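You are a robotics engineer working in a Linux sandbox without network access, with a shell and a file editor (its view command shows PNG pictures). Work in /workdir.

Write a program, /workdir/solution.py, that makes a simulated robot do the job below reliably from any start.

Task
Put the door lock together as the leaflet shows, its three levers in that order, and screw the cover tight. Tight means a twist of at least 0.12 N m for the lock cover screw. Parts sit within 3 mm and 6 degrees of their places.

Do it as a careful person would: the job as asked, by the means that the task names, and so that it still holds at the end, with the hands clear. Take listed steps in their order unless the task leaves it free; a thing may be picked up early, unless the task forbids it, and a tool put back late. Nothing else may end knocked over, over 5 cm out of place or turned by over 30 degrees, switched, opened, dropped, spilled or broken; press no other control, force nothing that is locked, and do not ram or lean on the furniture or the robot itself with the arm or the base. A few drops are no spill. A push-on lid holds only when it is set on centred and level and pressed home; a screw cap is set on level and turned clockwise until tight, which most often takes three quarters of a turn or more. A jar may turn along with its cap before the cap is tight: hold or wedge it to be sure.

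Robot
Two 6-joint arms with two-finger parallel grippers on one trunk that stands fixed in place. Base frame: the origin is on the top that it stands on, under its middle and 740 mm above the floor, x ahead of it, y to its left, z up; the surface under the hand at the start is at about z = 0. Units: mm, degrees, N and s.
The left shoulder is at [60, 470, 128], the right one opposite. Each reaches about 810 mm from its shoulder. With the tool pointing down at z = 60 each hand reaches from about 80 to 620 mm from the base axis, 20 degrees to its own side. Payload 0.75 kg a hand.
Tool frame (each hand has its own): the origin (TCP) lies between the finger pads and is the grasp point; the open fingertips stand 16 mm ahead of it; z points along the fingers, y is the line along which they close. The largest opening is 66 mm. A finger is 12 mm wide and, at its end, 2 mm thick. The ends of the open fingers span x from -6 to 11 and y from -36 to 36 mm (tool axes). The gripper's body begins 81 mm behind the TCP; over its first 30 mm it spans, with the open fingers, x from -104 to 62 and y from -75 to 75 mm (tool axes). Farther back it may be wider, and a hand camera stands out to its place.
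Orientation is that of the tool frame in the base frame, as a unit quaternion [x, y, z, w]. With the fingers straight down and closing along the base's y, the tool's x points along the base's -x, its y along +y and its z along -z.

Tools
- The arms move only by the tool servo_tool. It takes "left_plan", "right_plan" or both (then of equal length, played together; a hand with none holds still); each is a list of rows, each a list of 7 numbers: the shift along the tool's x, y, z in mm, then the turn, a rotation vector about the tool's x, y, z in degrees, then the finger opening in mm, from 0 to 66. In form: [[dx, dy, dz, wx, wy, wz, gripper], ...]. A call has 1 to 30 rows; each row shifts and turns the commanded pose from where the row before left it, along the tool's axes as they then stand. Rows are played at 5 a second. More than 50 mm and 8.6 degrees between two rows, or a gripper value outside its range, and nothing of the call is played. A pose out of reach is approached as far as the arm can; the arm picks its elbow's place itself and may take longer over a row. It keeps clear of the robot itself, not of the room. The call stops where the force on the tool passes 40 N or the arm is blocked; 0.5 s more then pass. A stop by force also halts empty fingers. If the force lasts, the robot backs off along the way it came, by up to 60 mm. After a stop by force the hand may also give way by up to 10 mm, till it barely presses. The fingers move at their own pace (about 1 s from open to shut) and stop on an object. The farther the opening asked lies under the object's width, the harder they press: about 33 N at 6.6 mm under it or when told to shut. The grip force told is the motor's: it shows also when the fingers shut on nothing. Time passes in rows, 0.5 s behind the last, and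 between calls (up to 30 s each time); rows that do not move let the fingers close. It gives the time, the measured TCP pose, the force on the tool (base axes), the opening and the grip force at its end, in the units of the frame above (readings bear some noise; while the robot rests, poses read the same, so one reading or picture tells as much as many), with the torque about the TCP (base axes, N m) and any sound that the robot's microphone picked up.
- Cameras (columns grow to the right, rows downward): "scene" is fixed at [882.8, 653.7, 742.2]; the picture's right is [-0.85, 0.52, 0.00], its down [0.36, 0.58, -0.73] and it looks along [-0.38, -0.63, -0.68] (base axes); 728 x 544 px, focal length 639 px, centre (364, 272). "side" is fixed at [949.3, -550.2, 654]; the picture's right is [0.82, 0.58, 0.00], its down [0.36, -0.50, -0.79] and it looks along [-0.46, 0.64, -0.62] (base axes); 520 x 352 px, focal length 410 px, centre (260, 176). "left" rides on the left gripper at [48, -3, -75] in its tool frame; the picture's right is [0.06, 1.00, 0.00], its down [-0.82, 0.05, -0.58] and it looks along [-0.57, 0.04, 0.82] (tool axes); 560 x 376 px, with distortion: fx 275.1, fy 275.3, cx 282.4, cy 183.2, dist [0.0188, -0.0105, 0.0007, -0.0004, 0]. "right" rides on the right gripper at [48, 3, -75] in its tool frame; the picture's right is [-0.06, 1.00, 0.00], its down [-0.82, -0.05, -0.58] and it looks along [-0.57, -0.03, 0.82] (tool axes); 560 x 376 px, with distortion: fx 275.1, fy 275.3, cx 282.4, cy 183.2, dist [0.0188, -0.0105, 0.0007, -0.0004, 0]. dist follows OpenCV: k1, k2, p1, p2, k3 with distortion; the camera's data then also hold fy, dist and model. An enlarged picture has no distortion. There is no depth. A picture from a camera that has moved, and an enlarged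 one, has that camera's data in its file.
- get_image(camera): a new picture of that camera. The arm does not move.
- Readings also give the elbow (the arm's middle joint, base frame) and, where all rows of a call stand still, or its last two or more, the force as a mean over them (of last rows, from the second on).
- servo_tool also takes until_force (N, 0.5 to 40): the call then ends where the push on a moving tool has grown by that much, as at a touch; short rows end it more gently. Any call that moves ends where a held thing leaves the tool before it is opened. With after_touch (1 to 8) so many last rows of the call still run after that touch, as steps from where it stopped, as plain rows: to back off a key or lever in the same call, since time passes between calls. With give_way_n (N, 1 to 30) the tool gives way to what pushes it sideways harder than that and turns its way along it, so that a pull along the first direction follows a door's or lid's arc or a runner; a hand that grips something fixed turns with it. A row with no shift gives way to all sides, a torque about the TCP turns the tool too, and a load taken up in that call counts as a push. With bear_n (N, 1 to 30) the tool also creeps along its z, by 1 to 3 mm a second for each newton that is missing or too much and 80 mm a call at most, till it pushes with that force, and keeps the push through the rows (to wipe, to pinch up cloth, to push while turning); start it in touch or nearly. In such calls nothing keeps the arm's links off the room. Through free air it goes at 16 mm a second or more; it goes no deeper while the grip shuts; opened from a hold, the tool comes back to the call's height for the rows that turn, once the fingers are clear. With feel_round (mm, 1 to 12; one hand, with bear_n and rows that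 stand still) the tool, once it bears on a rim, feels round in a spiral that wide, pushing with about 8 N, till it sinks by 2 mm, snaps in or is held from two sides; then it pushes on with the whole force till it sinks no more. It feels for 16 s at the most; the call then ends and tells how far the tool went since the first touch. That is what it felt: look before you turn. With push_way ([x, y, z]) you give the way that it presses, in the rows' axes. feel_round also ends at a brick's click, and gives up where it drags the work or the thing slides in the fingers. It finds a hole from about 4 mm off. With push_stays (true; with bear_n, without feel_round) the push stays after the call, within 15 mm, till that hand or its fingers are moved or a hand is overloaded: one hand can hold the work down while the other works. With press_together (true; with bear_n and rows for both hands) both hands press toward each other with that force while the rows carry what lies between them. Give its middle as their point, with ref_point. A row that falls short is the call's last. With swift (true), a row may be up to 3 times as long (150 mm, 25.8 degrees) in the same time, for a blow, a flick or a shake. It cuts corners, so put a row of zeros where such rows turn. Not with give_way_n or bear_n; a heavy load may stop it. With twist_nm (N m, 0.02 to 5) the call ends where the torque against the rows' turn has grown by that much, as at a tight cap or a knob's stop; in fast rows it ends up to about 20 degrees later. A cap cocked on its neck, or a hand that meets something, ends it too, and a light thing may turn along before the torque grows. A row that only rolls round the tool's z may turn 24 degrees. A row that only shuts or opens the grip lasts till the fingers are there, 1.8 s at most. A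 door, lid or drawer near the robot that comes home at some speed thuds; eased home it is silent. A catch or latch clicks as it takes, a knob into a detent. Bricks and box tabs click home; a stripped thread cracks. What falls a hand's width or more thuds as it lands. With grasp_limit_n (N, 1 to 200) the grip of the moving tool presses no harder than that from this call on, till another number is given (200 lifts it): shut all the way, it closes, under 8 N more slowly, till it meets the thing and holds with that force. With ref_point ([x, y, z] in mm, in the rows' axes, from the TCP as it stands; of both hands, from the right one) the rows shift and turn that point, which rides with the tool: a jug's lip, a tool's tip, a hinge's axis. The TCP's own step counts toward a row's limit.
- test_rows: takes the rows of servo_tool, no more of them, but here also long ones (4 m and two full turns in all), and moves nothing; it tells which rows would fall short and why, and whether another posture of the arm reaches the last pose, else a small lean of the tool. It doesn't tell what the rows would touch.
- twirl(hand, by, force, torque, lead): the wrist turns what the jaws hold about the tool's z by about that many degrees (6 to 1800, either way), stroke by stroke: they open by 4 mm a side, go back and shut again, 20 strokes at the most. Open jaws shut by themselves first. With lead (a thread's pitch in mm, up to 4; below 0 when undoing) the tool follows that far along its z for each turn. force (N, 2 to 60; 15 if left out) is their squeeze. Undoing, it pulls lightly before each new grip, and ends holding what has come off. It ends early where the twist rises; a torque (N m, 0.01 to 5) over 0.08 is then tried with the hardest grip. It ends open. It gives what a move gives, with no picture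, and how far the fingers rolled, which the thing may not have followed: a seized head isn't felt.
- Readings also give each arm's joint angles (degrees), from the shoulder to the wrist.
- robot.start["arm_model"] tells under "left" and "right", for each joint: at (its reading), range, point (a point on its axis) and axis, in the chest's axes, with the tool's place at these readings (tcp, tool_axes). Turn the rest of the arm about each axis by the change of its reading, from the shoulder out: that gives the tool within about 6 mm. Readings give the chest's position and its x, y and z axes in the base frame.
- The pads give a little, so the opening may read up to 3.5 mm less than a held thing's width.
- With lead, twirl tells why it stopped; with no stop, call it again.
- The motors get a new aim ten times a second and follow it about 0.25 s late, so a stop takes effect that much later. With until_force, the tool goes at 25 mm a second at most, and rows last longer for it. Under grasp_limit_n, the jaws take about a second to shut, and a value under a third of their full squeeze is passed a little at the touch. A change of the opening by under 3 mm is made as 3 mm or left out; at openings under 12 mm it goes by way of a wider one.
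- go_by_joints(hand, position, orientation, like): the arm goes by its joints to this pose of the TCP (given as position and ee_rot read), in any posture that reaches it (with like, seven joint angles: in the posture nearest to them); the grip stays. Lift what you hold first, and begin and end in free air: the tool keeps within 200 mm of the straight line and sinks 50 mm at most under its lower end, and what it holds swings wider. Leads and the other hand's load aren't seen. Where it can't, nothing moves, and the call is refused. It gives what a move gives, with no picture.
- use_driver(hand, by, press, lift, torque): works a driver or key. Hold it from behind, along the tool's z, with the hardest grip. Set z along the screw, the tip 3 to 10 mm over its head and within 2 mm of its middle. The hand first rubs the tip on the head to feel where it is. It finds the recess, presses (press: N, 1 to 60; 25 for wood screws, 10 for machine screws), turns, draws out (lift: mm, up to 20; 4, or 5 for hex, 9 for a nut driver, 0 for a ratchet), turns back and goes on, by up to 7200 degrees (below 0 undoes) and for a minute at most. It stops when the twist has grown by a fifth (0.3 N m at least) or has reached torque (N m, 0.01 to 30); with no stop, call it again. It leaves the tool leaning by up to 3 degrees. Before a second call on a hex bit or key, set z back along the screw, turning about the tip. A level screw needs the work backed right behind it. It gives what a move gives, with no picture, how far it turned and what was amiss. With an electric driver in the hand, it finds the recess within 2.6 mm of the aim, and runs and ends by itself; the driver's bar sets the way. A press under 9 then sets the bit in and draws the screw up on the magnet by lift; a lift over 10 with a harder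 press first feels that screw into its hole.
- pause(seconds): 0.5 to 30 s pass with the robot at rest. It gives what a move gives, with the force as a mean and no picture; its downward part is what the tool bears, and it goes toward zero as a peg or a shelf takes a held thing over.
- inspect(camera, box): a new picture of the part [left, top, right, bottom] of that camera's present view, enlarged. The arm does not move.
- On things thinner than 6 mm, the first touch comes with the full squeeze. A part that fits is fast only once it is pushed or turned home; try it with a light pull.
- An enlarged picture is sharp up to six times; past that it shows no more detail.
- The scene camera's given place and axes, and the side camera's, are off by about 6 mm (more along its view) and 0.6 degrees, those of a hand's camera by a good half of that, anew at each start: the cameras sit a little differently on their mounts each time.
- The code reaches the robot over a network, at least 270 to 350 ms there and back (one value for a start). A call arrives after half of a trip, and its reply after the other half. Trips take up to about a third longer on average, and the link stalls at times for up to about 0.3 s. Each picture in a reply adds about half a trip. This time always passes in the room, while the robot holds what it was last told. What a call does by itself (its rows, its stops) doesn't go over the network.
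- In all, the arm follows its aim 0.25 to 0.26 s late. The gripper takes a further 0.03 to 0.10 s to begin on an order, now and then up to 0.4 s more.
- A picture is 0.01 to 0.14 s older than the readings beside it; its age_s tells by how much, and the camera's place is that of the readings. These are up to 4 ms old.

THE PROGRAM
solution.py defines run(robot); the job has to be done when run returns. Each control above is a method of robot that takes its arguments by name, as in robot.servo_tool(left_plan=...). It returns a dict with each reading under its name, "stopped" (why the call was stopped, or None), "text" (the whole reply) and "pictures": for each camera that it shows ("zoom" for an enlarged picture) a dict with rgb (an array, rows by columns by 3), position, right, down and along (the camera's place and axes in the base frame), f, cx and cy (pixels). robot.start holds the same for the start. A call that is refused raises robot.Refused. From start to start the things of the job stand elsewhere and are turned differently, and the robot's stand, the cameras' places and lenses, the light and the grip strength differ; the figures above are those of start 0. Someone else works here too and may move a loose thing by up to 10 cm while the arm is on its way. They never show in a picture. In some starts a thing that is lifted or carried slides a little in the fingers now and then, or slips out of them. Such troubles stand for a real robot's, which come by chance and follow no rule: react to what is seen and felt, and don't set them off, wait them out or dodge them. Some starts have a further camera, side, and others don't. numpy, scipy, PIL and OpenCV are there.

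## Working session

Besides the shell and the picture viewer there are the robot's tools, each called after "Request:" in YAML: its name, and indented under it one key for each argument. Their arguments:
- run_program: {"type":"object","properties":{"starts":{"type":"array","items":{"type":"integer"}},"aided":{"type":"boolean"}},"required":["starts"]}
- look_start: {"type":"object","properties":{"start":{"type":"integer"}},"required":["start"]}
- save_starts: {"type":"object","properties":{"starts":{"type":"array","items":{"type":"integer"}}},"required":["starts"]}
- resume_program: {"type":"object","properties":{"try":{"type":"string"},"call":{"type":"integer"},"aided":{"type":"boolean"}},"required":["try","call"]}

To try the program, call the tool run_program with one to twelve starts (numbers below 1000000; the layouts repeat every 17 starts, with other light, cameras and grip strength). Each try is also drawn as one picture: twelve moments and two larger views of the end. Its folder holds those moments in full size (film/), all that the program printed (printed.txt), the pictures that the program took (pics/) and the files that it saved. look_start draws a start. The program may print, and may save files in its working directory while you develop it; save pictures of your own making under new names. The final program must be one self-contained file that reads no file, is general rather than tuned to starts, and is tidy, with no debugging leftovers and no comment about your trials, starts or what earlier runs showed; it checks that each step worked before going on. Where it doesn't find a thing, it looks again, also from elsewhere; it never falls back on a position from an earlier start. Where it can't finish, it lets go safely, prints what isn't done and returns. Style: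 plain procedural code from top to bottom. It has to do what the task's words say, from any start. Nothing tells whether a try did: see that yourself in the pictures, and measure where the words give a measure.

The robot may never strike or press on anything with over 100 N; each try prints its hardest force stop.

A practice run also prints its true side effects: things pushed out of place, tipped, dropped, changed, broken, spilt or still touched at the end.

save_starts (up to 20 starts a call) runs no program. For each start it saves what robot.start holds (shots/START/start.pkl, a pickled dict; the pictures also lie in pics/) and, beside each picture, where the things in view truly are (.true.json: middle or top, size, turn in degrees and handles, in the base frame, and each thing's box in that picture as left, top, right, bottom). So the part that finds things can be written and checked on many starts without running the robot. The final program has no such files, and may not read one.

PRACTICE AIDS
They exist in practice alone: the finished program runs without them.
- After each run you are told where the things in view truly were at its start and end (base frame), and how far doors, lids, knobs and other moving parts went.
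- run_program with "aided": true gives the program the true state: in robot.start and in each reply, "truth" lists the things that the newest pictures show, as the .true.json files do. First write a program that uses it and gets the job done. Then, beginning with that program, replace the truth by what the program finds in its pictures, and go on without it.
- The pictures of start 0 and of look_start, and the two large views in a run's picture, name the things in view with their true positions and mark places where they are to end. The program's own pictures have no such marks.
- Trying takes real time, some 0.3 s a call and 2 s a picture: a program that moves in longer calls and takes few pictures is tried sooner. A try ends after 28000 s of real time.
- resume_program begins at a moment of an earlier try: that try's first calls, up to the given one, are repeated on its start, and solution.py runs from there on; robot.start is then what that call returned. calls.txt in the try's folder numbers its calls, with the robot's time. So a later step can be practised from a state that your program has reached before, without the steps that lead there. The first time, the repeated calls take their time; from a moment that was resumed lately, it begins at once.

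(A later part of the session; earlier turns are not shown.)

```bash
cd /workdir && cat src/40_fit.py src/45_search.py src/50_belief.py src/60_arm.py
```

```text
# ---------------------------------------------------------------- fitting shapes to pictures


def view_of(picture):
    """A picture without distortion, with its camera's pose."""
    axes = np.column_stack([picture["right"], picture["down"], picture["along"]])
    pose = frame(Rotation.from_matrix(axes).as_matrix(), picture["position"])
    rgb = picture["rgb"]
    tone = np.log(cv2.GaussianBlur(rgb.astype(np.float32), (0, 0), 0.7) + 22)
    mix = np.array([[0.33, 0.34, 0.33], [1.0, -1.0, 0.0], [0.5, 0.5, -1.0]], np.float32)
    return dict(rgb=rgb, tone=cv2.transform(tone, mix), pose=pose, told=pose, f=picture["f"],
                centre=np.array([picture["cx"], picture["cy"]]) - 0.5, size=np.array(rgb.shape[1::-1]), blinds=[])


def project(view, points):
    local = (np.asarray(points, float) - view["pose"][:3, 3]) @ view["pose"][:3, :3]
    return view["centre"] + view["f"] * local[..., :2] / np.maximum(local[..., 2:], 1)


def scale_at(view, point):
    """Pixels to the mm."""
    return view["f"] / norm(view["pose"][:3, 3] - point)


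def rays_of(view, pixels):
    flat = (np.asarray(pixels, float) - view["centre"]) / view["f"]
    return np.concatenate([flat, np.ones_like(flat[..., :1])], -1) @ view["pose"][:3, :3].T


def on_plane(view, pixels, z):
    rays, eye = rays_of(view, pixels), view["pose"][:3, 3]
    return eye + rays * ((z - eye[2]) / np.minimum(rays[..., 2:], -1e-3))


def inside(view, pixels, margin=3):
    return ((pixels > margin) & (pixels < view["size"] - 1 - margin)).all(-1)


def sample(image, pixels):
    grid = pixels.reshape(len(pixels), -1, 2).astype(np.float32)
    out = cv2.remap(image, grid[..., 0], grid[..., 1], cv2.INTER_LINEAR, borderMode=cv2.BORDER_REPLICATE)
    return out.reshape(pixels.shape[:-1] + image.shape[2:])


def facing(model, eye):
    """The samples on a sharp edge that faces the eye, or on a round body's outline."""
    rays = eye - model["points"]
    a, b = (rays * model["a"]).sum(1) > 0, (rays * model["b"]).sum(1) > 0
    return np.flatnonzero(np.where(model["smooth"], a != b, a | b))


def showing(model, T, view, others=()):
    """The model's edge samples that the view sees, past its fingers and the other (model, pose) pairs."""
    eye = view["pose"][:3, 3]
    local_eye = apply(inv(T), eye)
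    seen = facing(model, local_eye)
    seen = seen[inside(view, project(view, apply(T, model["points"][seen])))]
    seen = seen[~hidden(model, model["points"][seen], local_eye)]
    for other, pose in [(other, view["pose"] @ pose) for other, pose in view["blinds"]] + list(others):
        back = inv(pose)
        seen = seen[~hidden(other, apply(back @ T, model["points"][seen]), apply(back, eye), other.get("margin", -0.1))]
    return seen


def edge_geometry(model, T, view, seen):
    """Pixels and normals of the samples, and how a nudge of T moves them along their normals."""
    points = apply(T, model["points"][seen])
    pixels = project(view, points)
    run = project(view, points + 0.1 * model["along"][seen] @ T[:3, :3].T) - pixels
    normals = unit(run[:, ::-1] * (1, -1))
    R = view["pose"][:3, :3]
    depth = np.maximum((points - view["pose"][:3, 3]) @ R[:, 2], 1)
    slope = np.column_stack([normals * view["f"], -((pixels - view["centre"]) * normals).sum(1)]) / depth[:, None] @ R.T
    jacobian = np.hstack([slope, np.radians(np.cross(points - T[:3, 3], slope))])
    return pixels, normals, jacobian, model["weight"][seen] * norm(run, axis=1) * 10


def edge_profiles(view, pixels, normals, reach):
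    """Edge strength along each normal, at whole pixel steps from -reach to reach."""
    steps = np.arange(-reach - 1, reach + 2)[None, :, None]
    line = pixels[:, None] + steps * normals[:, None]
    side = (normals[:, ::-1] * (1, -1))[:, None]
    rows = [sample(view["tone"], line + k * side) for k in (-1.5, 0, 1.5)]
    mean = sum(rows) / 3
    across = norm(mean[:, 2:] - mean[:, :-2], axis=2)
    return np.maximum(across - 0.5 * norm(rows[2] - rows[0], axis=2)[:, 1:-1], 0)


def edge_offsets(view, pixels, normals, spread):
    """How far along its normal each sample's edge lies, and how clear that edge is (0 to 1)."""
    reach = int(2.2 * spread + 2)
    strength = edge_profiles(view, pixels, normals, reach)
    low, mid, high = strength[:, :-2], strength[:, 1:-1], strength[:, 2:]
    offsets = np.arange(1 - reach, reach) + 0.5 * (high - low) / np.maximum(2 * mid - low - high, 1e-6)
    clear = np.where((mid >= low) & (mid > high), mid ** 2 / (mid ** 2 + 0.09 ** 2), 0)
    best = np.argmax(clear * np.sqrt(mid) * np.exp(-0.5 * np.minimum(offsets / spread, 9) ** 2), axis=1)
    rows = np.arange(len(pixels))
    return offsets[rows, best].clip(-reach, reach), clear[rows, best]


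def evidence(model, T, view, others=(), slack=1.3):
    """The visible edge samples, the length of each in pixels, and how well the picture confirms it."""
    seen = showing(model, T, view, others)
    if len(seen) < 4:
        return seen[:0], np.zeros(0), np.zeros(0)
    pixels, normals, _, length = edge_geometry(model, T, view, seen)
    slack = max(slack, 0.12 * scale_at(view, T[:3, 3]))
    offsets, clear = edge_offsets(view, pixels, normals, slack)
    return seen, length, clear * np.exp(-0.5 * (offsets / slack) ** 2) / model.get("clarity", 1)


def support(model, T, view, others=(), slack=1.3):
    """The share of the visible edges that the picture confirms, and their length in pixels."""
    _, length, confirmed = evidence(model, T, view, others, slack)
    return float(length @ confirmed / max(length.sum(), 1e-9)), float(length.sum())


def stiffness(mm, degrees):
    return np.diag(1 / np.r_[np.ones(3) * mm, np.ones(3) * degrees] ** 2)


def fit(model, T, view, prior, spread, others=(), anchor=None):
    """Draw the model onto the view's edges. spread is the first search width in mm; prior ties T to anchor.

    Returns the pose and the information that the picture holds about it."""
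    anchor = T if anchor is None else anchor
    scale = scale_at(view, T[:3, 3])
    widths = [max(spread * scale, 1.0)]
    while widths[-1] > 1.0:
        widths.append(max(widths[-1] / 1.6, 1.0))
    checked = None
    for width in widths + [1.0]:
        if checked is None or not near(T, checked, 1.0, 2.0):
            checked, visible = T, showing(model, T, view, others)
        seen = visible[::1 + int(len(visible) * width / 2500)]
        if len(seen) < 4:
            return T, np.zeros((6, 6))
        pixels, normals, jacobian, length = edge_geometry(model, T, view, seen)
        offsets, clear = edge_offsets(view, pixels, normals, width)
        jacobian, offsets, weight = jacobian / width, offsets / width, clear * np.minimum(length / 6, 1)
        step, pull = np.zeros(6), gap(T, anchor)
        for soft in (1.5, 1.0, 0.7, 0.6):
            robust = weight / (1 + ((offsets - jacobian @ step) / soft) ** 2) ** 2
            info = jacobian.T @ (jacobian * robust[:, None])
            step = np.linalg.solve(info + prior, jacobian.T @ (offsets * robust) + prior @ pull)
        T = nudged(T, step)
    edge_error = 0.3 + 0.05 * scale
    return T, info / (1 + robust.sum() / 10) / edge_error ** 2


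def fit_coil(T, view, prior, spread, others, anchor):
    """A coil fits as well when it is screwed along itself: try its phases, then find its ends."""
    model = MODELS["spring"]
    fits = [fit(model, T @ rx(roll), view, prior, spread, others, anchor @ rx(roll))[0] for roll in (0, 120, 240)]
    T = max(fits, key=lambda pose: support(model, pose, view, others)[0])
    seen, length, confirmed = evidence(LONG_COIL, T, view, others)
    gains, runs = length * (confirmed - 0.45), LONG_COIL["run"][seen]
    run = max(np.arange(-24, 25) * PITCH / 12, key=lambda x: gains[np.abs(runs - x) < 4 * PITCH].sum() - 4 * abs(x))
    T, info = fit(model, T @ shift(run, 0, 0) @ rx(360 * run / PITCH), view, prior, 0.2, others)
    along = np.r_[T[:3, 0], 0, 0, 0]
    unrolled = frame((swing(anchor[:3, 0], T[:3, 0]) @ anchor)[:3, :3], T[:3, 3])
    return *support(model, T, view, others), unrolled, np.linalg.solve(np.eye(6) + 0.3 * info @ np.outer(along, along), info)


def fit_thing(name, T, view, prior, spread, others, anchor):
    """Fit a thing from T: the support and edge length found, its pose and the information about it."""
    if name == "spring":
        return fit_coil(T, view, prior, spread, others, anchor)
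    T, info = fit(MODELS[name], T, view, prior, spread, others, anchor)
    share, length = support(MODELS[name], T, view, others)
    return (0.8 * share + 0.55 * gleam(name, T, view) if name in SCREWS else share), length, T, info

# ---------------------------------------------------------------- searching a level plane


def ramp(values, low, high):
    return np.clip((values - low) / (high - low), 0, 1)


def suits(colour, flat):
    """How well each cell of a flattened picture goes with a colour, from 0 to 1."""
    if colour.startswith("not "):
        return 1 - suits(colour[4:], flat)
    light, red, yellow = np.moveaxis(flat["tone"], -1, 0)
    copper = ramp(red - 0.3 * yellow, 0.1, 0.2)
    if colour == "steel":
        wide, narrow = (cv2.getStructuringElement(cv2.MORPH_ELLIPSE, (2 * round(mm / flat["grain"]) + 1,) * 2) for mm in (1.8, 0.9))
        glitter = cv2.morphologyEx(np.ascontiguousarray(light), cv2.MORPH_TOPHAT, wide) * ramp(-yellow, -0.3, -0.2)
        return cv2.morphologyEx(ramp(glitter, 0.03, 0.15), cv2.MORPH_CLOSE, narrow)
    return {"brass": ramp(yellow, 0.3, 0.46) * (1 - copper), "copper": copper, "blue": ramp(-yellow, 0.12, 0.26),
            "wood": ramp(yellow, 0.07, 0.15) * ramp(-yellow, -0.48, -0.36), "grey": ramp(-np.abs(yellow), -0.15, -0.07)}[colour]


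def cover_up(mask, view, model, T):
    for body in model["bodies"]:
        cv2.fillConvexPoly(mask, cv2.convexHull(project(view, apply(T, body)).clip(-9000, 9000).round().astype(np.int32)), 0)


def open_sight(view, others=()):
    """1 where the picture is covered neither by the hands nor by these placed models."""
    mask = np.ones(view["rgb"].shape[:2], np.float32)
    for model, T in [(model, view["pose"] @ pose) for model, pose in view["blinds"]] + list(others):
        cover_up(mask, view, model, T)
    return cv2.erode(mask, np.ones((5, 5)))


def flatten(view, middle, reach, grain, others=()):
    """The picture laid onto the level plane through middle."""
    n = int(reach / grain)
    steps = np.arange(-n, n + 1) * grain
    x, y = np.meshgrid(middle[0] + steps, middle[1] + steps)
    pixels = project(view, np.stack([x, y, np.full_like(x, middle[2])], -1))
    blur = 0.4 * grain * scale_at(view, middle)
    tone = sample(cv2.GaussianBlur(view["tone"], (0, 0), max(blur, 0.3)), pixels)
    valid = inside(view, pixels) & (sample(open_sight(view, others), pixels) > 0.99)
    valid = cv2.erode(valid.astype(np.uint8), np.ones((3, 3))) > 0
    return dict(view=view, middle=np.asarray(middle, float), n=n, grain=grain, tone=tone, valid=valid)


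def edge_maps(flat):
    """How clear an edge each cell holds, in eight directions."""
    gx, gy = (cv2.Sobel(flat["tone"], cv2.CV_32F, k, 1 - k, scale=0.25) for k in (1, 0))
    xx, xy, yy = ((a * b).sum(2) for a, b in ((gx, gx), (gx, gy), (gy, gy)))
    power, way = np.hypot(xx - yy, 2 * xy), np.arctan2(2 * xy, xx - yy)
    clear = power / (power + 0.13 ** 2) * flat["valid"]
    maps = np.array([cv2.GaussianBlur(cv2.dilate(clear * np.cos(way - k * np.pi / 4).clip(0) ** 2, np.ones((2, 2))),
                                      (0, 0), 0.7) for k in range(8)], np.float32)
    maps -= 0.6 * np.array([cv2.blur(m, (9, 9)) for m in maps])
    maps[:, ~flat["valid"]] = 0.08
    return maps


def cells_of(flat, points):
    eye = flat["view"]["pose"][:3, 3]
    cast = eye + (points - eye) * ((flat["middle"][2] - eye[2]) / (points[:, 2:] - eye[2]))
    return (cast[:, :2] - flat["middle"][:2]) / flat["grain"] + flat["n"]


def sweep(flat, name, poses, reach, keep=4, edges=True):
    """Slide a thing over the plane in each of the poses, scoring edges and colours; the best (score, pose) pairs."""
    model, r = MODELS[name], int(reach / flat["grain"])
    maps = list(edge_maps(flat)) if edges else []
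    maps += [np.where(flat["valid"], suits(colour, flat), 0.3 * edges) for colour, _ in PAINT[name]]
    maps = np.pad(np.array(maps, np.float32), ((0, 0), (r, r), (r, r)), constant_values=0.08)
    eye, found = flat["view"]["pose"][:3, 3], []
    for T in poses:
        groups = [(np.full(len(points), 8 * edges + k), cells_of(flat, apply(T, points)), 0.5 / len(PAINT[name]))
                  for k, (_, points) in enumerate(PAINT[name])]
        if edges:
            local_eye = apply(inv(T), eye)
            seen = facing(model, local_eye)
            total = np.cumsum(model["weight"][seen])
            seen = seen[np.unique(np.searchsorted(total, (np.arange(220) + 0.5) / 220 * total[-1]))]
            seen = seen[~hidden(model, model["points"][seen], local_eye)]
            cells = cells_of(flat, apply(T, model["points"][seen]))
            run = cells_of(flat, apply(T, model["points"][seen] + 0.1 * model["along"][seen])) - cells
            groups.append((np.round(np.arctan2(run[:, 0], -run[:, 1]) / (np.pi / 8)).astype(int) % 8, cells + 0.5, 1))
        score = np.zeros((2 * r + 1, 2 * r + 1), np.float32)
        for layers, cells, share in groups:
            part = np.zeros_like(score)
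            for k, (i, j) in zip(layers.tolist(), cells.round().astype(int).clip(0, 2 * flat["n"]).tolist()):
                part += maps[k, j:j + 2 * r + 1, i:i + 2 * r + 1]
            score += part * (share / max(len(layers), 1))
        for _ in range(keep if not edges else 2):
            _, best, _, (i, j) = cv2.minMaxLoc(score)
            found.append((best, shift((i - r) * flat["grain"], (j - r) * flat["grain"], 0) @ T))
            cv2.circle(score, (i, j), 6, -9, -1)
    return distinct(found, keep, 5 * flat["grain"], 14 if edges else 360)


def distinct(found, keep, mm, degrees):
    out = []
    for item in sorted(found, key=lambda item: -item[0]):
        if not any(norm(item[1][:3, 3] - other[1][:3, 3]) < mm and near(item[1], other[1], mm, degrees) for other in out):
            out.append(item)
            if len(out) == keep:
                break
    return out


def painted(name, T, view):
    """How well the picture's colours go with a thing at T, from 0 to 1."""
    if name in SCREWS:
        return 1.0
    flat, shares = flatten(view, apply(T, MIDDLES[name]), 1.3 * SIZES[name] + 15, max(SIZES[name] / 60, 0.45)), []
    for colour, points in PAINT[name]:
        points = apply(T, points)[inside(view, project(view, apply(T, points)))]
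        if len(points):
            shares.append(sample(suits(colour, flat), cells_of(flat, points)).mean())
    return float(np.mean(shares)) if shares else 0.0


def gleam(name, T, view):
    """How well a screw's outline at T holds the glitter around it, from 0 to 1."""
    flat = flatten(view, apply(T, MIDDLES[name]), 20, 0.3)
    mask = np.zeros(flat["valid"].shape, np.uint8)
    for body in MODELS[name]["bodies"]:
        cv2.fillConvexPoly(mask, cv2.convexHull(cells_of(flat, apply(T, body)).round().astype(np.int32)), 1)
    away, glitter = 0.3 * cv2.distanceTransform(1 - mask, cv2.DIST_L2, 3), suits("steel", flat) * flat["valid"]
    area = max((mask * flat["valid"]).sum(), 0.6 * mask.sum(), 1)
    return float(np.clip((glitter[away == 0].sum() - glitter[(away > 0.7) & (away < 6)].sum()) / area, 0, 1))
# ---------------------------------------------------------------- the arms' geometry

HANDS = ("left", "right")
TIP = shift(3.5, 0, 16)
LIMITS = np.array([[-170, -100, 5, -170, -100, -172], [170, 66, 174, 170, 122, 172]])
UPPER, FORE, WRIST = (60, 0, 300), 300, 199.7

now = {}          # the robot, its last reading and the covariance of all that is believed
state = {}        # believed poses of things and cameras, and the arms' joint errors
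slots = {}        # where each entry of state sits in the covariance
carrier = {}      # the hand or thing that a thing rides on; its pose is then in that frame
shoulder, joints, opening = {}, {}, {}
command, bias, doubt = {}, {}, {}    # per joint: its present aim, the middle of its dead band and that middle's variance


class Trouble(Exception):
    """A step did not go as it should."""


def links(hand, q):
    """Frames of the elbow, the wrist and the point between the fingertips."""
    elbow = shoulder[hand] @ rz(q[0]) @ ry(q[1]) @ shift(*UPPER) @ ry(q[2])
    wrist = elbow @ shift(0, 0, FORE) @ rz(q[3]) @ ry(q[4])
    return elbow, wrist, wrist @ shift(0, 0, WRIST) @ rz(q[5]) @ TIP


def solve(hand, T):
    """The joint angles, elbow up, that put the fingertips at T, or at each pose of a stack; nan beyond reach."""
    T = inv(shoulder[hand]) @ T @ inv(TIP)
    x, y, z = np.moveaxis(T[..., :3, 3] - WRIST * T[..., :3, 2], -1, 0)
    upper, span, crook = norm(UPPER), np.sqrt(x * x + y * y + z * z), np.arctan2(UPPER[0], UPPER[2])
    span = np.where((span > 60) & (span < upper + FORE), span, np.nan)
    pitch = np.arctan2(np.hypot(x, y), z) - np.arccos((upper ** 2 + span ** 2 - FORE ** 2) / (2 * upper * span))
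    bend, yaw = np.arccos((span ** 2 - upper ** 2 - FORE ** 2) / (2 * upper * FORE)), np.arctan2(y, x)
    c, s, u, v = np.cos(pitch + bend), np.sin(pitch + bend), np.cos(yaw), np.sin(yaw)
    M = np.moveaxis(np.array([[c * u, c * v, -s], [-v, u, 0 * u], [s * u, s * v, c]]), (0, 1), (-2, -1)) @ T[..., :3, :3]
    return np.degrees(np.stack([yaw, pitch - crook, bend + crook, np.arctan2(M[..., 1, 2], M[..., 0, 2]),
                                np.arccos(M[..., 2, 2].clip(-1, 1)), np.arctan2(M[..., 2, 1], -M[..., 2, 0])], -1))


def sag(q):
    """How far each joint's command lies from where gravity lets it rest."""
    upper, fore = np.sin(np.radians(q[1] + 11)), np.sin(np.radians(q[1] + q[2]))
    tool = np.sin(np.radians(q[1] + q[2] + q[4] * np.cos(np.radians(q[3]))))
    return np.array([0, -1.45 * upper - 0.45 * fore - 0.4 * tool, -0.55 * fore - 0.4 * tool, 0, -0.4 * tool, 0])


def joint_errors(hand, q, s=state):
    steady, flex, passing = s[hand].reshape(3, 6)
    return steady + flex * sag(q) + passing


def tip(hand, s=state):
    return links(hand, joints[hand] + joint_errors(hand, joints[hand], s))[2]


def readings_for(hand, T):
    """What the joints have to read for the fingertips to be truly at T, or nearly so at the end of their reach."""
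    inward = unit(shoulder[hand][:3, 3] - apply(T, (0, 0, -WRIST)))
    for mm in range(0, 30, 3):
        q = solve(hand, shift(*inward * mm) @ T)
        if q[2] > 20:
            return q - joint_errors(hand, q - joint_errors(hand, q))
    raise Trouble("the %s hand cannot reach that far" % hand)


def place(name, s=state):
    """The pose of a hand, camera or thing in the base frame."""
    if name is None:
        return np.eye(4)
    return tip(name, s) if name in HANDS else place(carrier.get(name), s) @ s[name]


def chain(name):
    return [] if name is None else [name] + chain(carrier.get(name))


def believe(name, value, spread, on=None):
    """Start afresh on one entry; spread is a list of standard deviations or a covariance."""
    spread = np.asarray(spread, float)
    if name not in slots:
        slots[name] = len(now["cov"]) + np.arange(len(spread))
        now["cov"] = np.pad(now["cov"], (0, len(spread)))
    now["cov"][slots[name]] = now["cov"][:, slots[name]] = 0
    state[name], carrier[name] = value, on
    loosen(name, spread)


def loosen(name, spread):
    spread = np.asarray(spread, float)
    now["cov"][np.ix_(slots[name], slots[name])] += spread if spread.ndim == 2 else np.diag(spread ** 2)


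def forget(name):
    state.pop(name, None)
    carrier.pop(name, None)
    now["home"].discard(name)


def stepped(value, step):
    return nudged(value, step) if value.ndim == 2 else value + step


def slopes(function, names, s=state):
    """How the pose function(s) moves with every believed number."""
    H, base = np.zeros((6, len(now["cov"]))), function(s)
    for name in set(names):
        for column, step in zip(slots[name], 0.01 * np.eye(len(slots[name]))):
            H[:, column] = gap(base, function({**s, name: stepped(s[name], step)})) * 100
    return H


def spread_of(name, within=None):
    """The covariance of a pose relative to another frame, in the base axes."""
    outer = place(within)
    H = slopes(lambda s: outer @ inv(place(within, s)) @ place(name, s), chain(name) + chain(within))
    return H @ now["cov"] @ H.T


def hand_over(name, to):
    """Let a thing ride on another frame from now on."""
    def relative(s):
        return inv(place(to, s)) @ place(name, s)
    H = slopes(relative, chain(name) + chain(to))
    rows = H @ now["cov"]
    now["cov"][slots[name]], now["cov"][:, slots[name]] = rows, rows.T
    now["cov"][np.ix_(slots[name], slots[name])] = rows @ H.T
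    state[name], carrier[name] = relative(state), to


def learn(function, names, measured, info):
    """Take in that the pose function(state) was measured, with this information matrix."""
    cov, start = now["cov"], dict(state)
    change = np.zeros(len(cov))
    for _ in range(3):
        H = slopes(function, names)
        gain = cov @ H.T @ np.linalg.solve(np.eye(6) + info @ H @ cov @ H.T, info)
        last, change = change, gain @ (gap(function(state), measured) + H @ change)
        state.update({name: stepped(value, change[slots[name]]) for name, value in start.items()})
        if np.abs(change - last).max() < 1:
            break
    cov = cov - gain @ H @ cov
    now["cov"] = (cov + cov.T) / 2
# ---------------------------------------------------------------- moving the arms

FRICTION = np.array([0.17, 0.75, 0.5, 0.16, 0.22, 0.32])
SCATTER = np.array([0.07, 0.15, 0.25, 0.17, 0.17, 0.25])
PASSING = np.array([0.1, 0.12, 0.12, 0.2, 0.2, 0.2])
MOUNTS = {"left": (47.9, -2.78, -75.1, -28.03, -26.46, 83.61), "right": (47.95, 2.76, -75.2, -26.84, -28.51, 90.22)}


def read_tip(reading, hand):
    return frame(Rotation.from_quat(reading[hand + "_ee_rot"]).as_matrix(), reading[hand + "_position"]) @ TIP


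def take_reading(reading):
    now["reading"] = reading
    for hand in HANDS:
        q = solve(hand, read_tip(reading, hand))
        if np.isnan(q).any():
            q = np.delete(reading[hand + "_joint angles"], 2) * ((-1, 1, 1, -1, 1, -1) if hand == "left" else 1)
        kept = np.exp(-max(norm(q - joints.get(hand, q)) - 0.2, 0) / 60)
        passing = slots[hand][12:]
        now["cov"][passing] *= kept
        now["cov"][:, passing] *= kept
        now["cov"][passing, passing] += (1 - kept ** 2) * PASSING ** 2
        state[hand] = state[hand] * np.repeat([1, 1, kept], 6)
        joints[hand] = q
    return reading


def wake(robot):
    for table in (now, state, slots, carrier, joints):
        table.clear()
    now.update(robot=robot, cov=np.zeros((0, 0)), cast={}, lenses={}, witnesses=set(),
               missed={}, mistaken={}, fumbles={}, home=set(), tight=set())
    chest = frame(Rotation.from_matrix(np.transpose(robot.start["chest axes"])).as_matrix(), robot.start["chest position"])
    for hand, side in zip(HANDS, (1, -1)):
        shoulder[hand] = shift(*chest[:3, 3].round()) @ rz(round(heading(chest[:3, 0]))) @ shift(60, 470 * side, 0)
        opening[hand], bias[hand] = 66, np.zeros(6)
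        believe(hand, np.zeros(18), np.r_[1, 1, 1, 3, 3, 3, np.full(6, 0.6), PASSING])
    take_reading(robot.start)
    for hand in HANDS:
        lose_track(hand)
    for camera, picture in robot.start["pictures"].items():
        view = view_of(picture)
        pose, tone = view["pose"], view["tone"].reshape(-1, 3)
        now["lenses"][camera] = {key: view[key] for key in ("f", "centre", "size")}
        now["cast"][camera] = np.median(tone[(np.abs(tone[:, 2] - 0.03) < 0.13) & (tone[:, 0] > 4.6)], axis=0) * (0, 1, 1)
        if camera in HANDS:
            mount = inv(TIP) @ nudged(np.eye(4), np.array(MOUNTS[camera]))
            believe(camera + " camera", mount, (4, 3, 4, 0.35, 0.35, 0.35), on=camera)
        else:
            sight = np.r_[12 * pose[:3, 2], 0, 0, 0]
            believe(camera + " camera", pose, np.outer(sight, sight) + inv(stiffness(6, 0.6)))


def row(A, B, width):
    step = inv(A @ inv(TIP)) @ B @ inv(TIP)
    return np.r_[step[:3, 3], turn_of(step), width].round(6).tolist()


def between(A, B, mm, degrees):
    """Poses in even steps from A, which is left out, to B."""
    step = gap(A, B)
    n = int(max(1, np.ceil(norm(step[:3]) / mm), np.ceil(norm(step[3:]) / degrees)))
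    return [nudged(A, step * k / n) for k in range(1, n + 1)]


def lose_track(hand):
    """After a call that chose its own way, the joints are taken to rest in the middle of their dead bands."""
    command[hand], doubt[hand] = joints[hand] + sag(joints[hand]) + bias[hand], np.ones(6)


def send(hand, aims, rest=1, degrees=8.3):
    """Play the rows that take the joints' aims through these values."""
    poses = [links(hand, command[hand])[2]]
    for aim in aims:
        poses += between(poses[-1], links(hand, aim)[2], 44, degrees)
    rows = [row(A, B, opening[hand]) for A, B in zip(poses, poses[1:] + poses[-1:] * rest)]
    for first in range(0, len(rows), 30):
        reading = take_reading(now["robot"].servo_tool(**{hand + "_plan": rows[first:first + 30]}))
        if reading["stopped"]:
            lose_track(hand)
            raise Trouble("the %s arm was stopped: %s" % (hand, reading["stopped"]))
    command[hand] = aims[-1] if len(aims) else command[hand]
    return reading


def lead_of(hand):
    """How far each joint's aim lies ahead of the joint, gravity apart."""
    return command[hand] - joints[hand] - sag(joints[hand]) - bias[hand]


def play(hand, path, width=None, rest=1, free=True):
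    """Lead the joint readings along the path, making up for sag and for the friction of joints that turn round."""
    opening[hand] = opening[hand] if width is None else width
    start = anchor = joints[hand]
    lead, aims = lead_of(hand).clip(-FRICTION, FRICTION), []
    for q in path:
        going = np.abs(q - anchor) > 0.03
        lead = np.where(going, np.sign(q - anchor) * FRICTION, lead)
        anchor = np.where(going, q, anchor)
        aims.append(q + sag(q) + bias[hand] + lead)
    reading = send(hand, aims, rest)
    if free and aims:
        doubt[hand] = doubt[hand] + (0.3 * SCATTER) ** 2 + (0.01 * norm(anchor - start)) ** 2
        gain = np.where(anchor != start, doubt[hand] / (doubt[hand] + SCATTER ** 2), 0)
        bias[hand], doubt[hand] = bias[hand] + gain * (lead_of(hand) - lead), doubt[hand] * (1 - gain)
    return reading


def glide(hand, T, mm=25, **options):
    """Go straight to T, this many mm a row."""
    return play(hand, [readings_for(hand, pose) for pose in between(tip(hand), T, mm, max(mm / 4, 3))], **options)


def joint_path(hand, start, end):
    for n in itertools.count(max(1, int(np.abs(end - start).max() / 8))):
        path = np.linspace(start, end, n + 1)
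        poses = [links(hand, q)[2] for q in path]
        if all(near(A, B, 34, 7.6) for A, B in zip(poses, poses[1:])):
            return list(path[1:])


def settle(hand, T, across, height, degrees=1.0, tries=8, free=True):
    """The joints stick and slip: go for T again until the fingertips are there within these bounds."""
    for left in range(tries, -1, -1):
        off = gap(tip(hand), T)
        ease = 1 if left > tries / 2 else 1.5
        if norm(off[:2]) < across * ease and abs(off[2]) < height * ease and norm(off[3:]) < degrees * ease:
            return True
        if left:
            glide(hand, T, 10, free=free)
    return False


def relax(hand):
    """Stop pressing: aim each joint at where it is."""
    send(hand, [joints[hand] + sag(joints[hand]) + bias[hand]])


def set_fingers(hand, width, rest=2):
    return play(hand, [], width, rest)[hand + "_gripper_width"]
```

```bash
cd /workdir && cat src/70_look.py src/72_find.py src/75_paths.py src/78_locate.py
```

```text
# ---------------------------------------------------------------- looking


def width_of(hand):
    return round(max(now["reading"][hand + "_gripper_width"], 0) * 2) / 2


def lens(camera):
    """The camera's whole view, as believed, without a picture."""
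    return dict(now["lenses"][camera], pose=place(camera + " camera"))


def zoom(camera, points, margin=0.0):
    """An enlarged picture that holds these points and margin mm around them."""
    full, points = lens(camera), np.reshape(points, (-1, 3))
    pixels = project(full, points).clip(0, full["size"])
    border = margin * scale_at(full, points.mean(0))
    half = np.clip(((np.ptp(pixels, axis=0) + 2 * border) / full["size"]).max(), 1 / 6, 1) * full["size"] / 2
    middle = np.clip((pixels.min(0) + pixels.max(0)) / 2, half, full["size"] - half)
    corners = [int(v) for v in np.r_[middle - half, middle + half].round()]
    view = view_of(now["robot"].inspect(camera=camera, box=corners)["pictures"]["zoom"])
    view["camera"] = camera
    view["tone"] -= now["cast"][camera]
    return refresh(view)


def refresh(view):
    """Bring the view's pose, and the hands that may cover it, up to what is now believed."""
    view["pose"] = place(view["camera"] + " camera")
    view["blinds"] = [(silhouette(width_of(hand), hand == view["camera"]), inv(view["pose"]) @ tip(hand)) for hand in HANDS]
    return view


def corners_of(name, T=None):
    return apply(place(name) if T is None else T, MODELS[name]["corners"])


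def radius_of(name):
    return norm(MODELS[name]["corners"], axis=1).max()


def things():
    return [name for name in MODELS if name in state]


def closed():
    return "cover" in now["home"]


def whole(name):
    """What has moved when this thing is not where it was."""
    return "case" if name == "cover" and closed() else name


def over(name, point):
    """Whether a point is over the plate of a board, the case or the cover."""
    return name in state and bool((np.abs(apply(inv(place(name)), point)[:2]) < MODELS[name]["boxes"][0][1][:2]).all())


def lift_of(name):
    """How far a thing's lowest corner is above the bench, a board or the closed case."""
    point, plates = apply(place(name), MIDDLES[name]), FURNITURE[:3] + ["cover"] * closed()
    tops = [place(plate)[2, 3] + MODELS[plate]["boxes"][0][1][2] for plate in plates if over(plate, point)]
    return corners_of(name)[:, 2].min() - max(tops, default=0)


def neighbours(name, T=None):
    """The other things close enough to hide some of this one, were it at T with all that rides on it."""
    T = place(name) if T is None else T
    poses = {other: T @ state[other] if carrier[other] == name else place(other)
             for other in things() if other not in (name, "leaflet") and not (closed() and other in PARTS[:7])}
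    return [(dict(MODELS[other], margin=0.5) if carrier[other] in HANDS else MODELS[other], pose)
            for other, pose in poses.items() if norm(pose[:2, 3] - T[:2, 3]) < radius_of(name) + radius_of(other) + 30]


def accept(name, view, T, info):
    """Enter the pose at which a view shows a thing; one that is far from the belief has been moved."""
    camera, eye = view["camera"] + " camera", view["pose"]
    depth = np.r_[T[:3, 3] - eye[:3, 3], 0, 0, 0] * (0.004 + 0.25 / SIZES[name])
    flaws = (np.outer(depth, depth) + inv(stiffness(0.06, max(0.15, 10 / SIZES[name])))) * (400 if name == "leaflet" else 1)
    info, step = np.linalg.solve(np.eye(6) + info @ flaws, info), gap(place(name), T)
    surprise = step @ np.linalg.solve(np.eye(6) + info @ spread_of(name, camera), info @ step)
    if surprise > 30:
        loosen(whole(name), adrift(whole(name), norm(step[:3]) + 0.3, norm(step[3:]) + 0.3))
    learn(lambda s: eye @ inv(place(camera, s)) @ place(name, s), chain(name) + chain(camera), T, info)
    # A small thing's distance is hard to see, but a loose one rests on what is under it.
    if SIZES[name] < 20 and view["camera"] in HANDS and carrier[name] is None and abs(lift_of(name)) < 3:
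        learn(lambda s: s[name], [name], shift(0, 0, -lift_of(name)) @ state[name], np.diag([0, 0, 3, 0, 0, 0]))
    refresh(view)
    return surprise


def match(name, view, T, cov, others):
    """The best fit of a thing whose pose is known to this covariance: support, edge length, pose and information."""
    model, radius = MODELS[name], radius_of(name)
    prior = inv(4 * cov + inv(stiffness(0.5, 0.5)))
    sight = unit(T[:3, 3] - view["pose"][:3, 3])
    across, turning = np.trace(cov[:3, :3]) - sight @ cov[:3, :3] @ sight, np.sqrt(np.trace(cov[3:, 3:]))
    doubt = 2.5 * np.hypot(np.sqrt(max(across, 0)), np.radians(turning) * radius / 2)
    grain = float(np.clip(radius / 50, 0.35, 1.5))
    starts = [(T, float(np.clip(doubt / 2, grain / 2, 2 * grain)))]
    starts += [(T, grain / 2)] if doubt > 3 * grain else []
    if doubt > 3 * grain:
        middle, stride = apply(T, model["points"].mean(0)), np.degrees(2.5 * grain / radius)
        count = int(min(2.5 * np.sqrt(cov[5, 5]), 24) / stride + 0.5)
        reach = min(doubt, 45)
        poses = [nudged(T, np.r_[0, 0, 0, 0, 0, k * stride]) for k in range(-count, count + 1)]
        flat = flatten(view, middle, 1.3 * radius + reach, grain)
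        starts += [(pose, 2 * grain) for _, pose in sweep(flat, name, poses, reach, keep=3)]
    fits = [fit_thing(name, pose, view, prior, spread, others, T) for pose, spread in starts]
    return max(fits, key=lambda item: item[0] + 0.02 * (item is fits[0]))


def observe(name, view, least=0.5, astray=np.zeros(6)):
    """Bring a thing's pose up to date from a view, allowing for it to be astray. Tells whether the view shows it."""
    name = "cover" if name == "case" and closed() and view["camera"] in HANDS else name
    cov = spread_of(name, view["camera"] + " camera") + np.diag(np.square(astray))
    share, length, T, info = match(name, view, place(name), cov, neighbours(name))
    if share < least or length < max(min(120, 4 * SIZES[name]), min(20, 1.5 * SIZES[name]) * scale_at(view, T[:3, 3])):
        return False
    accept(name, view, T, info)
    return True


def look_at(camera, name, least=0.5, astray=np.zeros(6)):
    margin = 4 + 2.5 * np.sqrt(np.trace(spread_of(name, camera + " camera")[:3, :3]) + astray[0] ** 2)
    return observe(name, zoom(camera, corners_of(name), min(margin, 50)), least, astray)


def adrift(name, mm, degrees):
    """How far a thing may be astray; furniture stays level."""
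    return np.repeat([mm, degrees], 3) * ((1, 1, 0, 0, 0, 1) if name in FURNITURE else 1)


def calibrate_fingers(hand):
    """Find where the hand's camera sits relative to its fingertips."""
    camera = hand + " camera"
    for width in (66, 30):
        set_fingers(hand, width, 5)
        model = fingers(width_of(hand))
        view = zoom(hand, apply(tip(hand), [(0, y, -8) for y in (-width / 2, width / 2)]), 19)
        view.update(pose=state[camera], blinds=[])
        grid = itertools.product((-8, -4, 0, 4, 8), (-4, 0, 4), (-4, 4)) if width == 66 else [(0, 0, 0)]
        fits = [fit(model, shift(*start), view, stiffness(6, 0.5), 2 if width == 66 else 0.7, anchor=np.eye(4))
                for start in grid]
        T, info = max(fits, key=lambda item: support(model, item[0], view, slack=2)[0])
        if support(model, T, view)[0] > 0.4:
            learn(lambda s: view["pose"] @ inv(s[camera]), [camera], T, info)
    set_fingers(hand, 66)


# ---------------------------------------------------------------- finding things

SURE, LIKELY = 0.68, {"leaflet": 0.5, "parts board": 0.36, "tool board": 0.36, "case": 0.45}
HEIGHTS = {"case": 25, "parts board": 9, "tool board": 9, "leaflet": 0}


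def lying(name, point, attitude, yaw):
    """A thing in this attitude with its middle over the point."""
    if name in HEIGHTS:
        return shift(*point[:2], 0) @ rz(yaw)
    return shift(*point) @ rz(yaw) @ attitude @ shift(*-MIDDLES[name])


def known_parts(name):
    """The placed models of the things that may be mistaken for this one."""
    return [(MODELS[other], place(other)) for other in things() if other not in FURNITURE[:3] and name not in chain(other)
            and not (closed() and other in PARTS[:8])]


def riders_of(name, T):
    return [(MODELS[other], T @ state[other]) for other in things() if carrier[other] == name]


def spots(name, view, middle, reach):
    """Places within reach of middle that look most like the thing, the best first."""
    if name == "leaflet":
        return [np.array([middle[0], y, 0]) for y in (0, 80, -80, 160, -160)]
    middle, grain = np.r_[middle[:2], HEIGHTS.get(name, 13)], float(np.clip(SIZES[name] / 20, 1.2, 6))
    flat = flatten(view, middle, reach + SIZES[name], grain, known_parts(name))
    poses = [lying(name, middle, ATTITUDES[name][0][0], yaw) for yaw in range(0, 360, 20 if name in SCREWS else 10)]
    found = sweep(flat, name, poses, reach, 40, False)
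    points = [(score, shift(*apply(T, MIDDLES[name])[:2], middle[2])) for score, T in found]
    points = [T[:3, 3] for _, T in distinct(points, 10 if SIZES[name] < 16 else 6, 8 + 0.3 * SIZES[name], 1)]
    higher = [on_plane(view, project(view, point), 50 if closed() else 36) for point in points]
    return [high if name not in HEIGHTS and over("case", high) else low for low, high in zip(points, higher)]


def height_of(name, T):
    """How far a thing at T is above the bench, the furniture or the closed case."""
    grounds = [other for other in FURNITURE[:3] + ["cover"] * closed() if other in state]
    return room(MODELS[name], T, [(MODELS[other], place(other), radius_of(other)) for other in grounds])


def rested(name, T, eye):
    """T slid down the line of sight until the thing rests."""
    ray = unit(apply(T, MIDDLES[name]) - eye)
    T = shift(*ray * (60 - corners_of(name, T)[:, 2].min()) / ray[2]) @ T
    for _ in range(9):
        T = shift(*ray * height_of(name, T)) @ T
    return T


def rated(name, view, T, spread, prior):
    """Fit a thing from T: its score, pose and information."""
    share, length, T, info = fit_thing(name, T, view, prior, spread, neighbours(name, T), T)
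    boundless = dict(view, blinds=[], centre=view["centre"] + 5000, size=view["size"] + 10000)
    full = edge_geometry(MODELS[name], T, boundless, showing(MODELS[name], T, boundless, riders_of(name, T)))[3].sum()
    score = share * (0.4 + 0.6 * painted(name, T, view)) * min(1, 0.3 + length / max(full, 1))
    if SIZES[name] < 16:
        score -= 0.12 * (over("case", T[:3, 3]) and not closed())
        score -= any(apart(MODELS[name], T, *other, 0) < -2.5 for other in known_parts(name))
    return score, T, info


def first_spread(name, resting):
    return np.array((25, 25, 0.2, 0.05, 0.05, 8) if name in FURNITURE else (8, 8, 1 if resting else 4, 15, 15, 15))


def search(name, view, point, attitudes):
    """The best fit of a thing near the point, in any of these attitudes and at any turn."""
    size, eye = SIZES[name], view["pose"][:3, 3]
    grain, reach = float(np.clip(size / 36, 0.45, 3.5)), min(8 + 0.35 * size, 45)
    flat = flatten(view, point, 1.15 * size + reach, grain, known_parts(name))
    yaws = np.arange(76, 105, 4) if name == "leaflet" else np.arange(0, 360, max(np.degrees(3 * grain / size), 4))
    if name == "case" and closed():
        yaws = yaws[np.abs(wrap(yaws - heading(place(name)[:3, 0]))) < 80]
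    poses = [lying(name, point, attitude, yaw) for attitude in attitudes for yaw in yaws]
    loose, firm = (np.diag(1.0 / first_spread(name, resting) ** 2) for resting in (False, True))
    starts = [T if name in HEIGHTS else rested(name, T, eye) for _, T in sweep(flat, name, poses, reach, 14 if name in SCREWS else 6)]
    best = max((rated(name, view, T, 2 * grain, loose) for T in starts), key=lambda item: item[0])
    resting = best if name in HEIGHTS else rated(name, view, rested(name, best[1], eye), grain, firm)
    return resting if resting[0] > best[0] - 0.08 or height_of(name, best[1]) < -2 else best


def find_with(name, camera, middle, reach):
    """Look for a thing around middle with one camera, and enter it if it is there."""
    size, results = SIZES[name], []
    wide = zoom(camera, np.r_[middle[:2], HEIGHTS.get(name, 13)] + fence(reach, reach, 0), size if name == "leaflet" else size / 2)
    points = [point for point in spots(name, wide, middle, reach)
              if not any(norm(point[:2] - other[:2]) < 12 for other in now["mistaken"].get(name, []))]
    for point in points:
        view = wide if name == "leaflet" else zoom(camera, point, 14 + 1.35 * size)
        results.append((*search(name, view, point, ATTITUDES[name][0]), view, point))
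        if results[-1][0] > SURE:
            break
    results.sort(key=lambda item: -item[0])
    for *_, view, point in results[:3]:
        if len(ATTITUDES[name]) > 1 and max(item[0] for item in results) < SURE:
            results.append((*search(name, view, point, ATTITUDES[name][1]), view, point))
    score, T, info, view, _ = max(results, key=lambda item: item[0], default=(0,) * 5)
    if score < LIKELY.get(name, 0.55):
        return False
    enter(name, view, T, info)
    return True


def enter(name, view, T, info):
    believe(name, T, first_spread(name, False))
    accept(name, view, T, info)


def zones_for(name):
    """The middles of the bench's quarters, the one where the thing is expected first."""
    if name == "leaflet":
        return [np.array([180, 0, 0])]
    side = 0 if name == "case" else 1 if name in ("tool board", "driver", "cover", *SCREWS) else -1
    return [np.array([475, y, 0]) for y in sorted((-270, 0, 300), key=lambda y: abs(y - 280 * side))]


def fixed_cameras():
    return [camera for camera in now["lenses"] if camera not in HANDS]


def find_from_afar(name, zones):
    return any(find_with(name, camera, middle, 190) for middle in zones for camera in fixed_cameras())
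# ---------------------------------------------------------------- keeping clear


def load_of(hand):
    return next((name for name in things() if carrier[name] == hand), None)


def surroundings(*left_out):
    """The placed models of everything that does not ride on a hand."""
    return [(MODELS[name], place(name), radius_of(name)) for name in things()
            if name not in left_out and carrier[name] not in HANDS]


def other_hand(hand):
    return HANDS[hand == "left"]


def partner(hand):
    """The other hand as an obstacle."""
    return [(gripper(66), tip(other_hand(hand)), 220)]


def room(model, T, scene, far=30.0):
    """The gap between a placed model and the bench or anything in the scene."""
    corners = apply(T, model["corners"])
    low, high = corners.min(0), corners.max(0)
    far = min(far, low[2])
    for other, pose, radius in scene:
        if (pose[:3, 3] + radius + max(far, 0) > low).all() and (pose[:3, 3] - radius - max(far, 0) < high).all():
            far = apart(model, T, other, pose, far)
    return far


def arm_room(hand, q):
    """The gap between the arm's links and the leaflet, the one thing tall enough to meet them."""
    if "leaflet" not in state:
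        return 100.0
    elbow, wrist, fingertips = links(hand, q)
    knots = [shoulder[hand][:3, 3], elbow[:3, 3], wrist[:3, 3], apply(fingertips, (0, 0, -150))]
    points = apply(inv(place("leaflet")), np.vstack([np.linspace(a, b, 16) for a, b in zip(knots, knots[1:])]))
    edges = MODELS["leaflet"]["points"][::2]
    return np.sqrt(((points[:, None] - edges) ** 2).sum(2).min()) - 40


def strain(hand, T):
    """0 for a pose that the arm holds with ease, rising to 1 at the limits of its reach and joints."""
    q = solve(hand, T) - state[hand][:6]
    margin = np.minimum(q - LIMITS[0], LIMITS[1] - q).min(-1)
    return np.nan_to_num(np.max([0 * margin, (58 - q[..., 2]) / 32, 1 - margin / 12, (32 - q[..., 4]) / 18], axis=0), nan=9)


def raised(q, degrees):
    return q + np.array([0, -1, 0.2, 0, 0.8, 0]) * degrees


def travel(hand, T, width=None):
    """Go to T by the joints, as high above the things as it takes."""
    goal = readings_for(hand, T)
    scene, load = surroundings() + partner(hand), load_of(hand)
    model = gripper(round(max(width or opening[hand], width_of(hand))))

    def free(q):
        pose = links(hand, q + joint_errors(hand, q))[2]
        least = room(model, pose, scene)
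        return room(MODELS[load], pose @ state[load], scene, least) if load else least

    needed, best = min(free(joints[hand]) - 1, free(goal) - 1, 20), None
    for lift in (0, 4, 8, 14, 22, 32):
        knots = [joints[hand], raised(joints[hand], lift), raised(goal, lift), goal] if lift else [joints[hand], goal]
        path = [q for a, b in zip(knots, knots[1:]) for q in joint_path(hand, a, b)]
        least = min(map(free, path))
        if best is None or least > best[0]:
            best = least, path
        if least >= needed:
            break
    play(hand, best[1], width)


def park(hand):
    now["witnesses"].discard(hand)
    T = shift(330, 560 * np.sign(shoulder[hand][1, 3]), 200) @ DOWN
    if not near(tip(hand), T, 30, 15):
        travel(hand, T)


def make_way_for(hand):
    park(other_hand(hand))


def nearer_hand(point):
    return min(HANDS, key=lambda hand: norm(point[:2] - shoulder[hand][:2, 3]))


def facing_pose(hand, point, lean, roll, veer=0.0):
    """The hand at the point, leaning outward from its shoulder and rolled about its own axis."""
    return shift(*point) @ rz(heading(point - shoulder[hand][:3, 3]) + veer) @ ry(-lean) @ rz(roll) @ DOWN


def lookout(hand, point, distance, lean=0):
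    """A free pose from which the hand's camera sees the point between the open fingers, from about that far and that lean."""
    scene, choices, other = surroundings(), [], inv(tip(other_hand(hand)))
    marks = apply(other, point + dots(0, 0, 1) * [[0], [10], [20]])
    for farther, leant, (roll, veer) in itertools.product((0, 30, 70, 120), range(0, 50, 8),
                                                          ((0, 0), (-40, 0), (40, 0), (180, 0), (0, -25), (0, 25))):
        sight = apply(shift(*state[hand + " camera"][:3, 3]) @ ry(-20), (0, 0, distance + farther))
        T = facing_pose(hand, point, leant, roll, veer) @ shift(*-sight)
        cost = strain(hand, T)
        if cost < 0.8:
            cost += 3 * hidden(silhouette(20, False), marks, (other @ T @ state[hand + " camera"])[:3, 3], 3).mean()
            choices.append((cost + abs(leant - lean) / 30 + farther / 40 + (abs(roll) + abs(veer)) / 60, T))
    for _, T in sorted(choices, key=lambda item: item[0]):
        if (room(gripper(66), T, scene) >= 24 and room(gripper(66), T, partner(hand), 60) >= 60
                and arm_room(hand, readings_for(hand, T)) > 5):
            return T
    raise Trouble("the %s hand finds no place to look from" % hand)


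def call_witness(hand, point):
    """Have the other hand's camera watch from the side what this hand does at the point."""
    other = other_hand(hand)
    if other not in now["witnesses"]:
        with contextlib.suppress(Trouble):
            travel(other, lookout(other, point, 320, 40), 66)
            now["witnesses"].add(other)
# ---------------------------------------------------------------- looking until a thing is found


def look_over(point, distance=230, lean=0, hand=None):
    """Bring a hand's camera, the nearer one's if none is named, over a point."""
    hand = hand or nearer_hand(point)
    make_way_for(hand)
    travel(hand, lookout(hand, point, distance, lean), None if load_of(hand) else 66)
    return hand


def look_at_furniture(camera, point, reach):
    """See anew the boards and the case, which slide easily, where they come within reach of a point."""
    for name in FURNITURE[:3]:
        if name in state and depth_in(MODELS[name]["solids"][:1], apply(inv(place(name)), (*point[:2], 5))) > -reach:
            look_at(camera, name, LIKELY[name], adrift(name, 4, 2))


def find_in_seat(name, camera, point):
    """Whether a thing that was lost near its seat is in it."""
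    base = BASES.get(name)
    if base not in state or norm((place(base) @ SEATS[name])[:2, 3] - point[:2]) > 40:
        return False
    for sunk in (0, 2.4, 4.8) if name in SCREWS else (0,):
        believe(name, shift(0, 0, -sunk) @ SEATS[name], (1, 1, 1, 3, 3, 3), on=base)
        if look_at(camera, name, 0.45 if name == "driver" else 0.6) and judge(name):
            return True
    forget(name)
    return False


def find_from_close_by(name, point, reach):
    try:
        hand = look_over(np.r_[point[:2], 15], 330 if name in FURNITURE else 230)
    except Trouble:
        return False
    if name not in FURNITURE:
        look_at_furniture(hand, point, 60)
    return find_in_seat(name, hand, point) or find_with(name, hand, point, reach)


def comb(name, zones):
    return any(find_from_close_by(name, zone + (x, y, 0), 110) for zone in zones for x in (-70, 80) for y in (-85, 85))


def locate(name):
    """Find a thing that is unknown or was missed: around its last place, then all over the bench, from afar and from close by."""
    if name in state and name not in now["missed"]:
        return
    last, zones = now["missed"].pop(name, None), zones_for(name)
    if name not in FURNITURE:
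        forget(name)
    if last is not None:
        if find_from_close_by(name, last, 125):
            return
        now["mistaken"].setdefault(name, []).append(last)
    for hand in HANDS:
        park(hand)
    if not find_from_afar(name, zones if last is None else [last] + zones) and not comb(name, zones):
        now["missed"][name], now["mistaken"][name] = zones[0] if last is None else last, []
        raise Trouble("the %s is nowhere to be seen" % name)


def survey():
    """Calibrate the hands' cameras and learn where everything lies; what stays hidden is sought again when its turn comes."""
    for hand in HANDS:
        park(hand)
        calibrate_fingers(hand)
    for name in FURNITURE:
        if name not in state:
            find_from_afar(name, zones_for(name))
    locate("tool board")
    believe("driver", SEATS["driver"], (1, 1, 1, 3, 3, 3), on="tool board")
    now["home"].add("driver")
    loose = ["cover", *LEVERS[::-1], "dead bolt", "latch", "follower", "spring", *SCREWS]
    for name in loose:
        if name not in state:
            find_from_afar(name, zones_for(name)[:1])
    for name in ("tool board", "case", "parts board"):
        locate(name)
        look_at(look_over(place(name)[:3, 3] + 20 * UP), name, 0.36)
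    for name in loose:
        if name in SCREWS and name in state and not look_at(look_over(place(name)[:3, 3]), name, 0.55, adrift(name, 3, 10)):
            forget(name)
        if name not in state:
            comb(name, zones_for(name)[:1])
    return True
```

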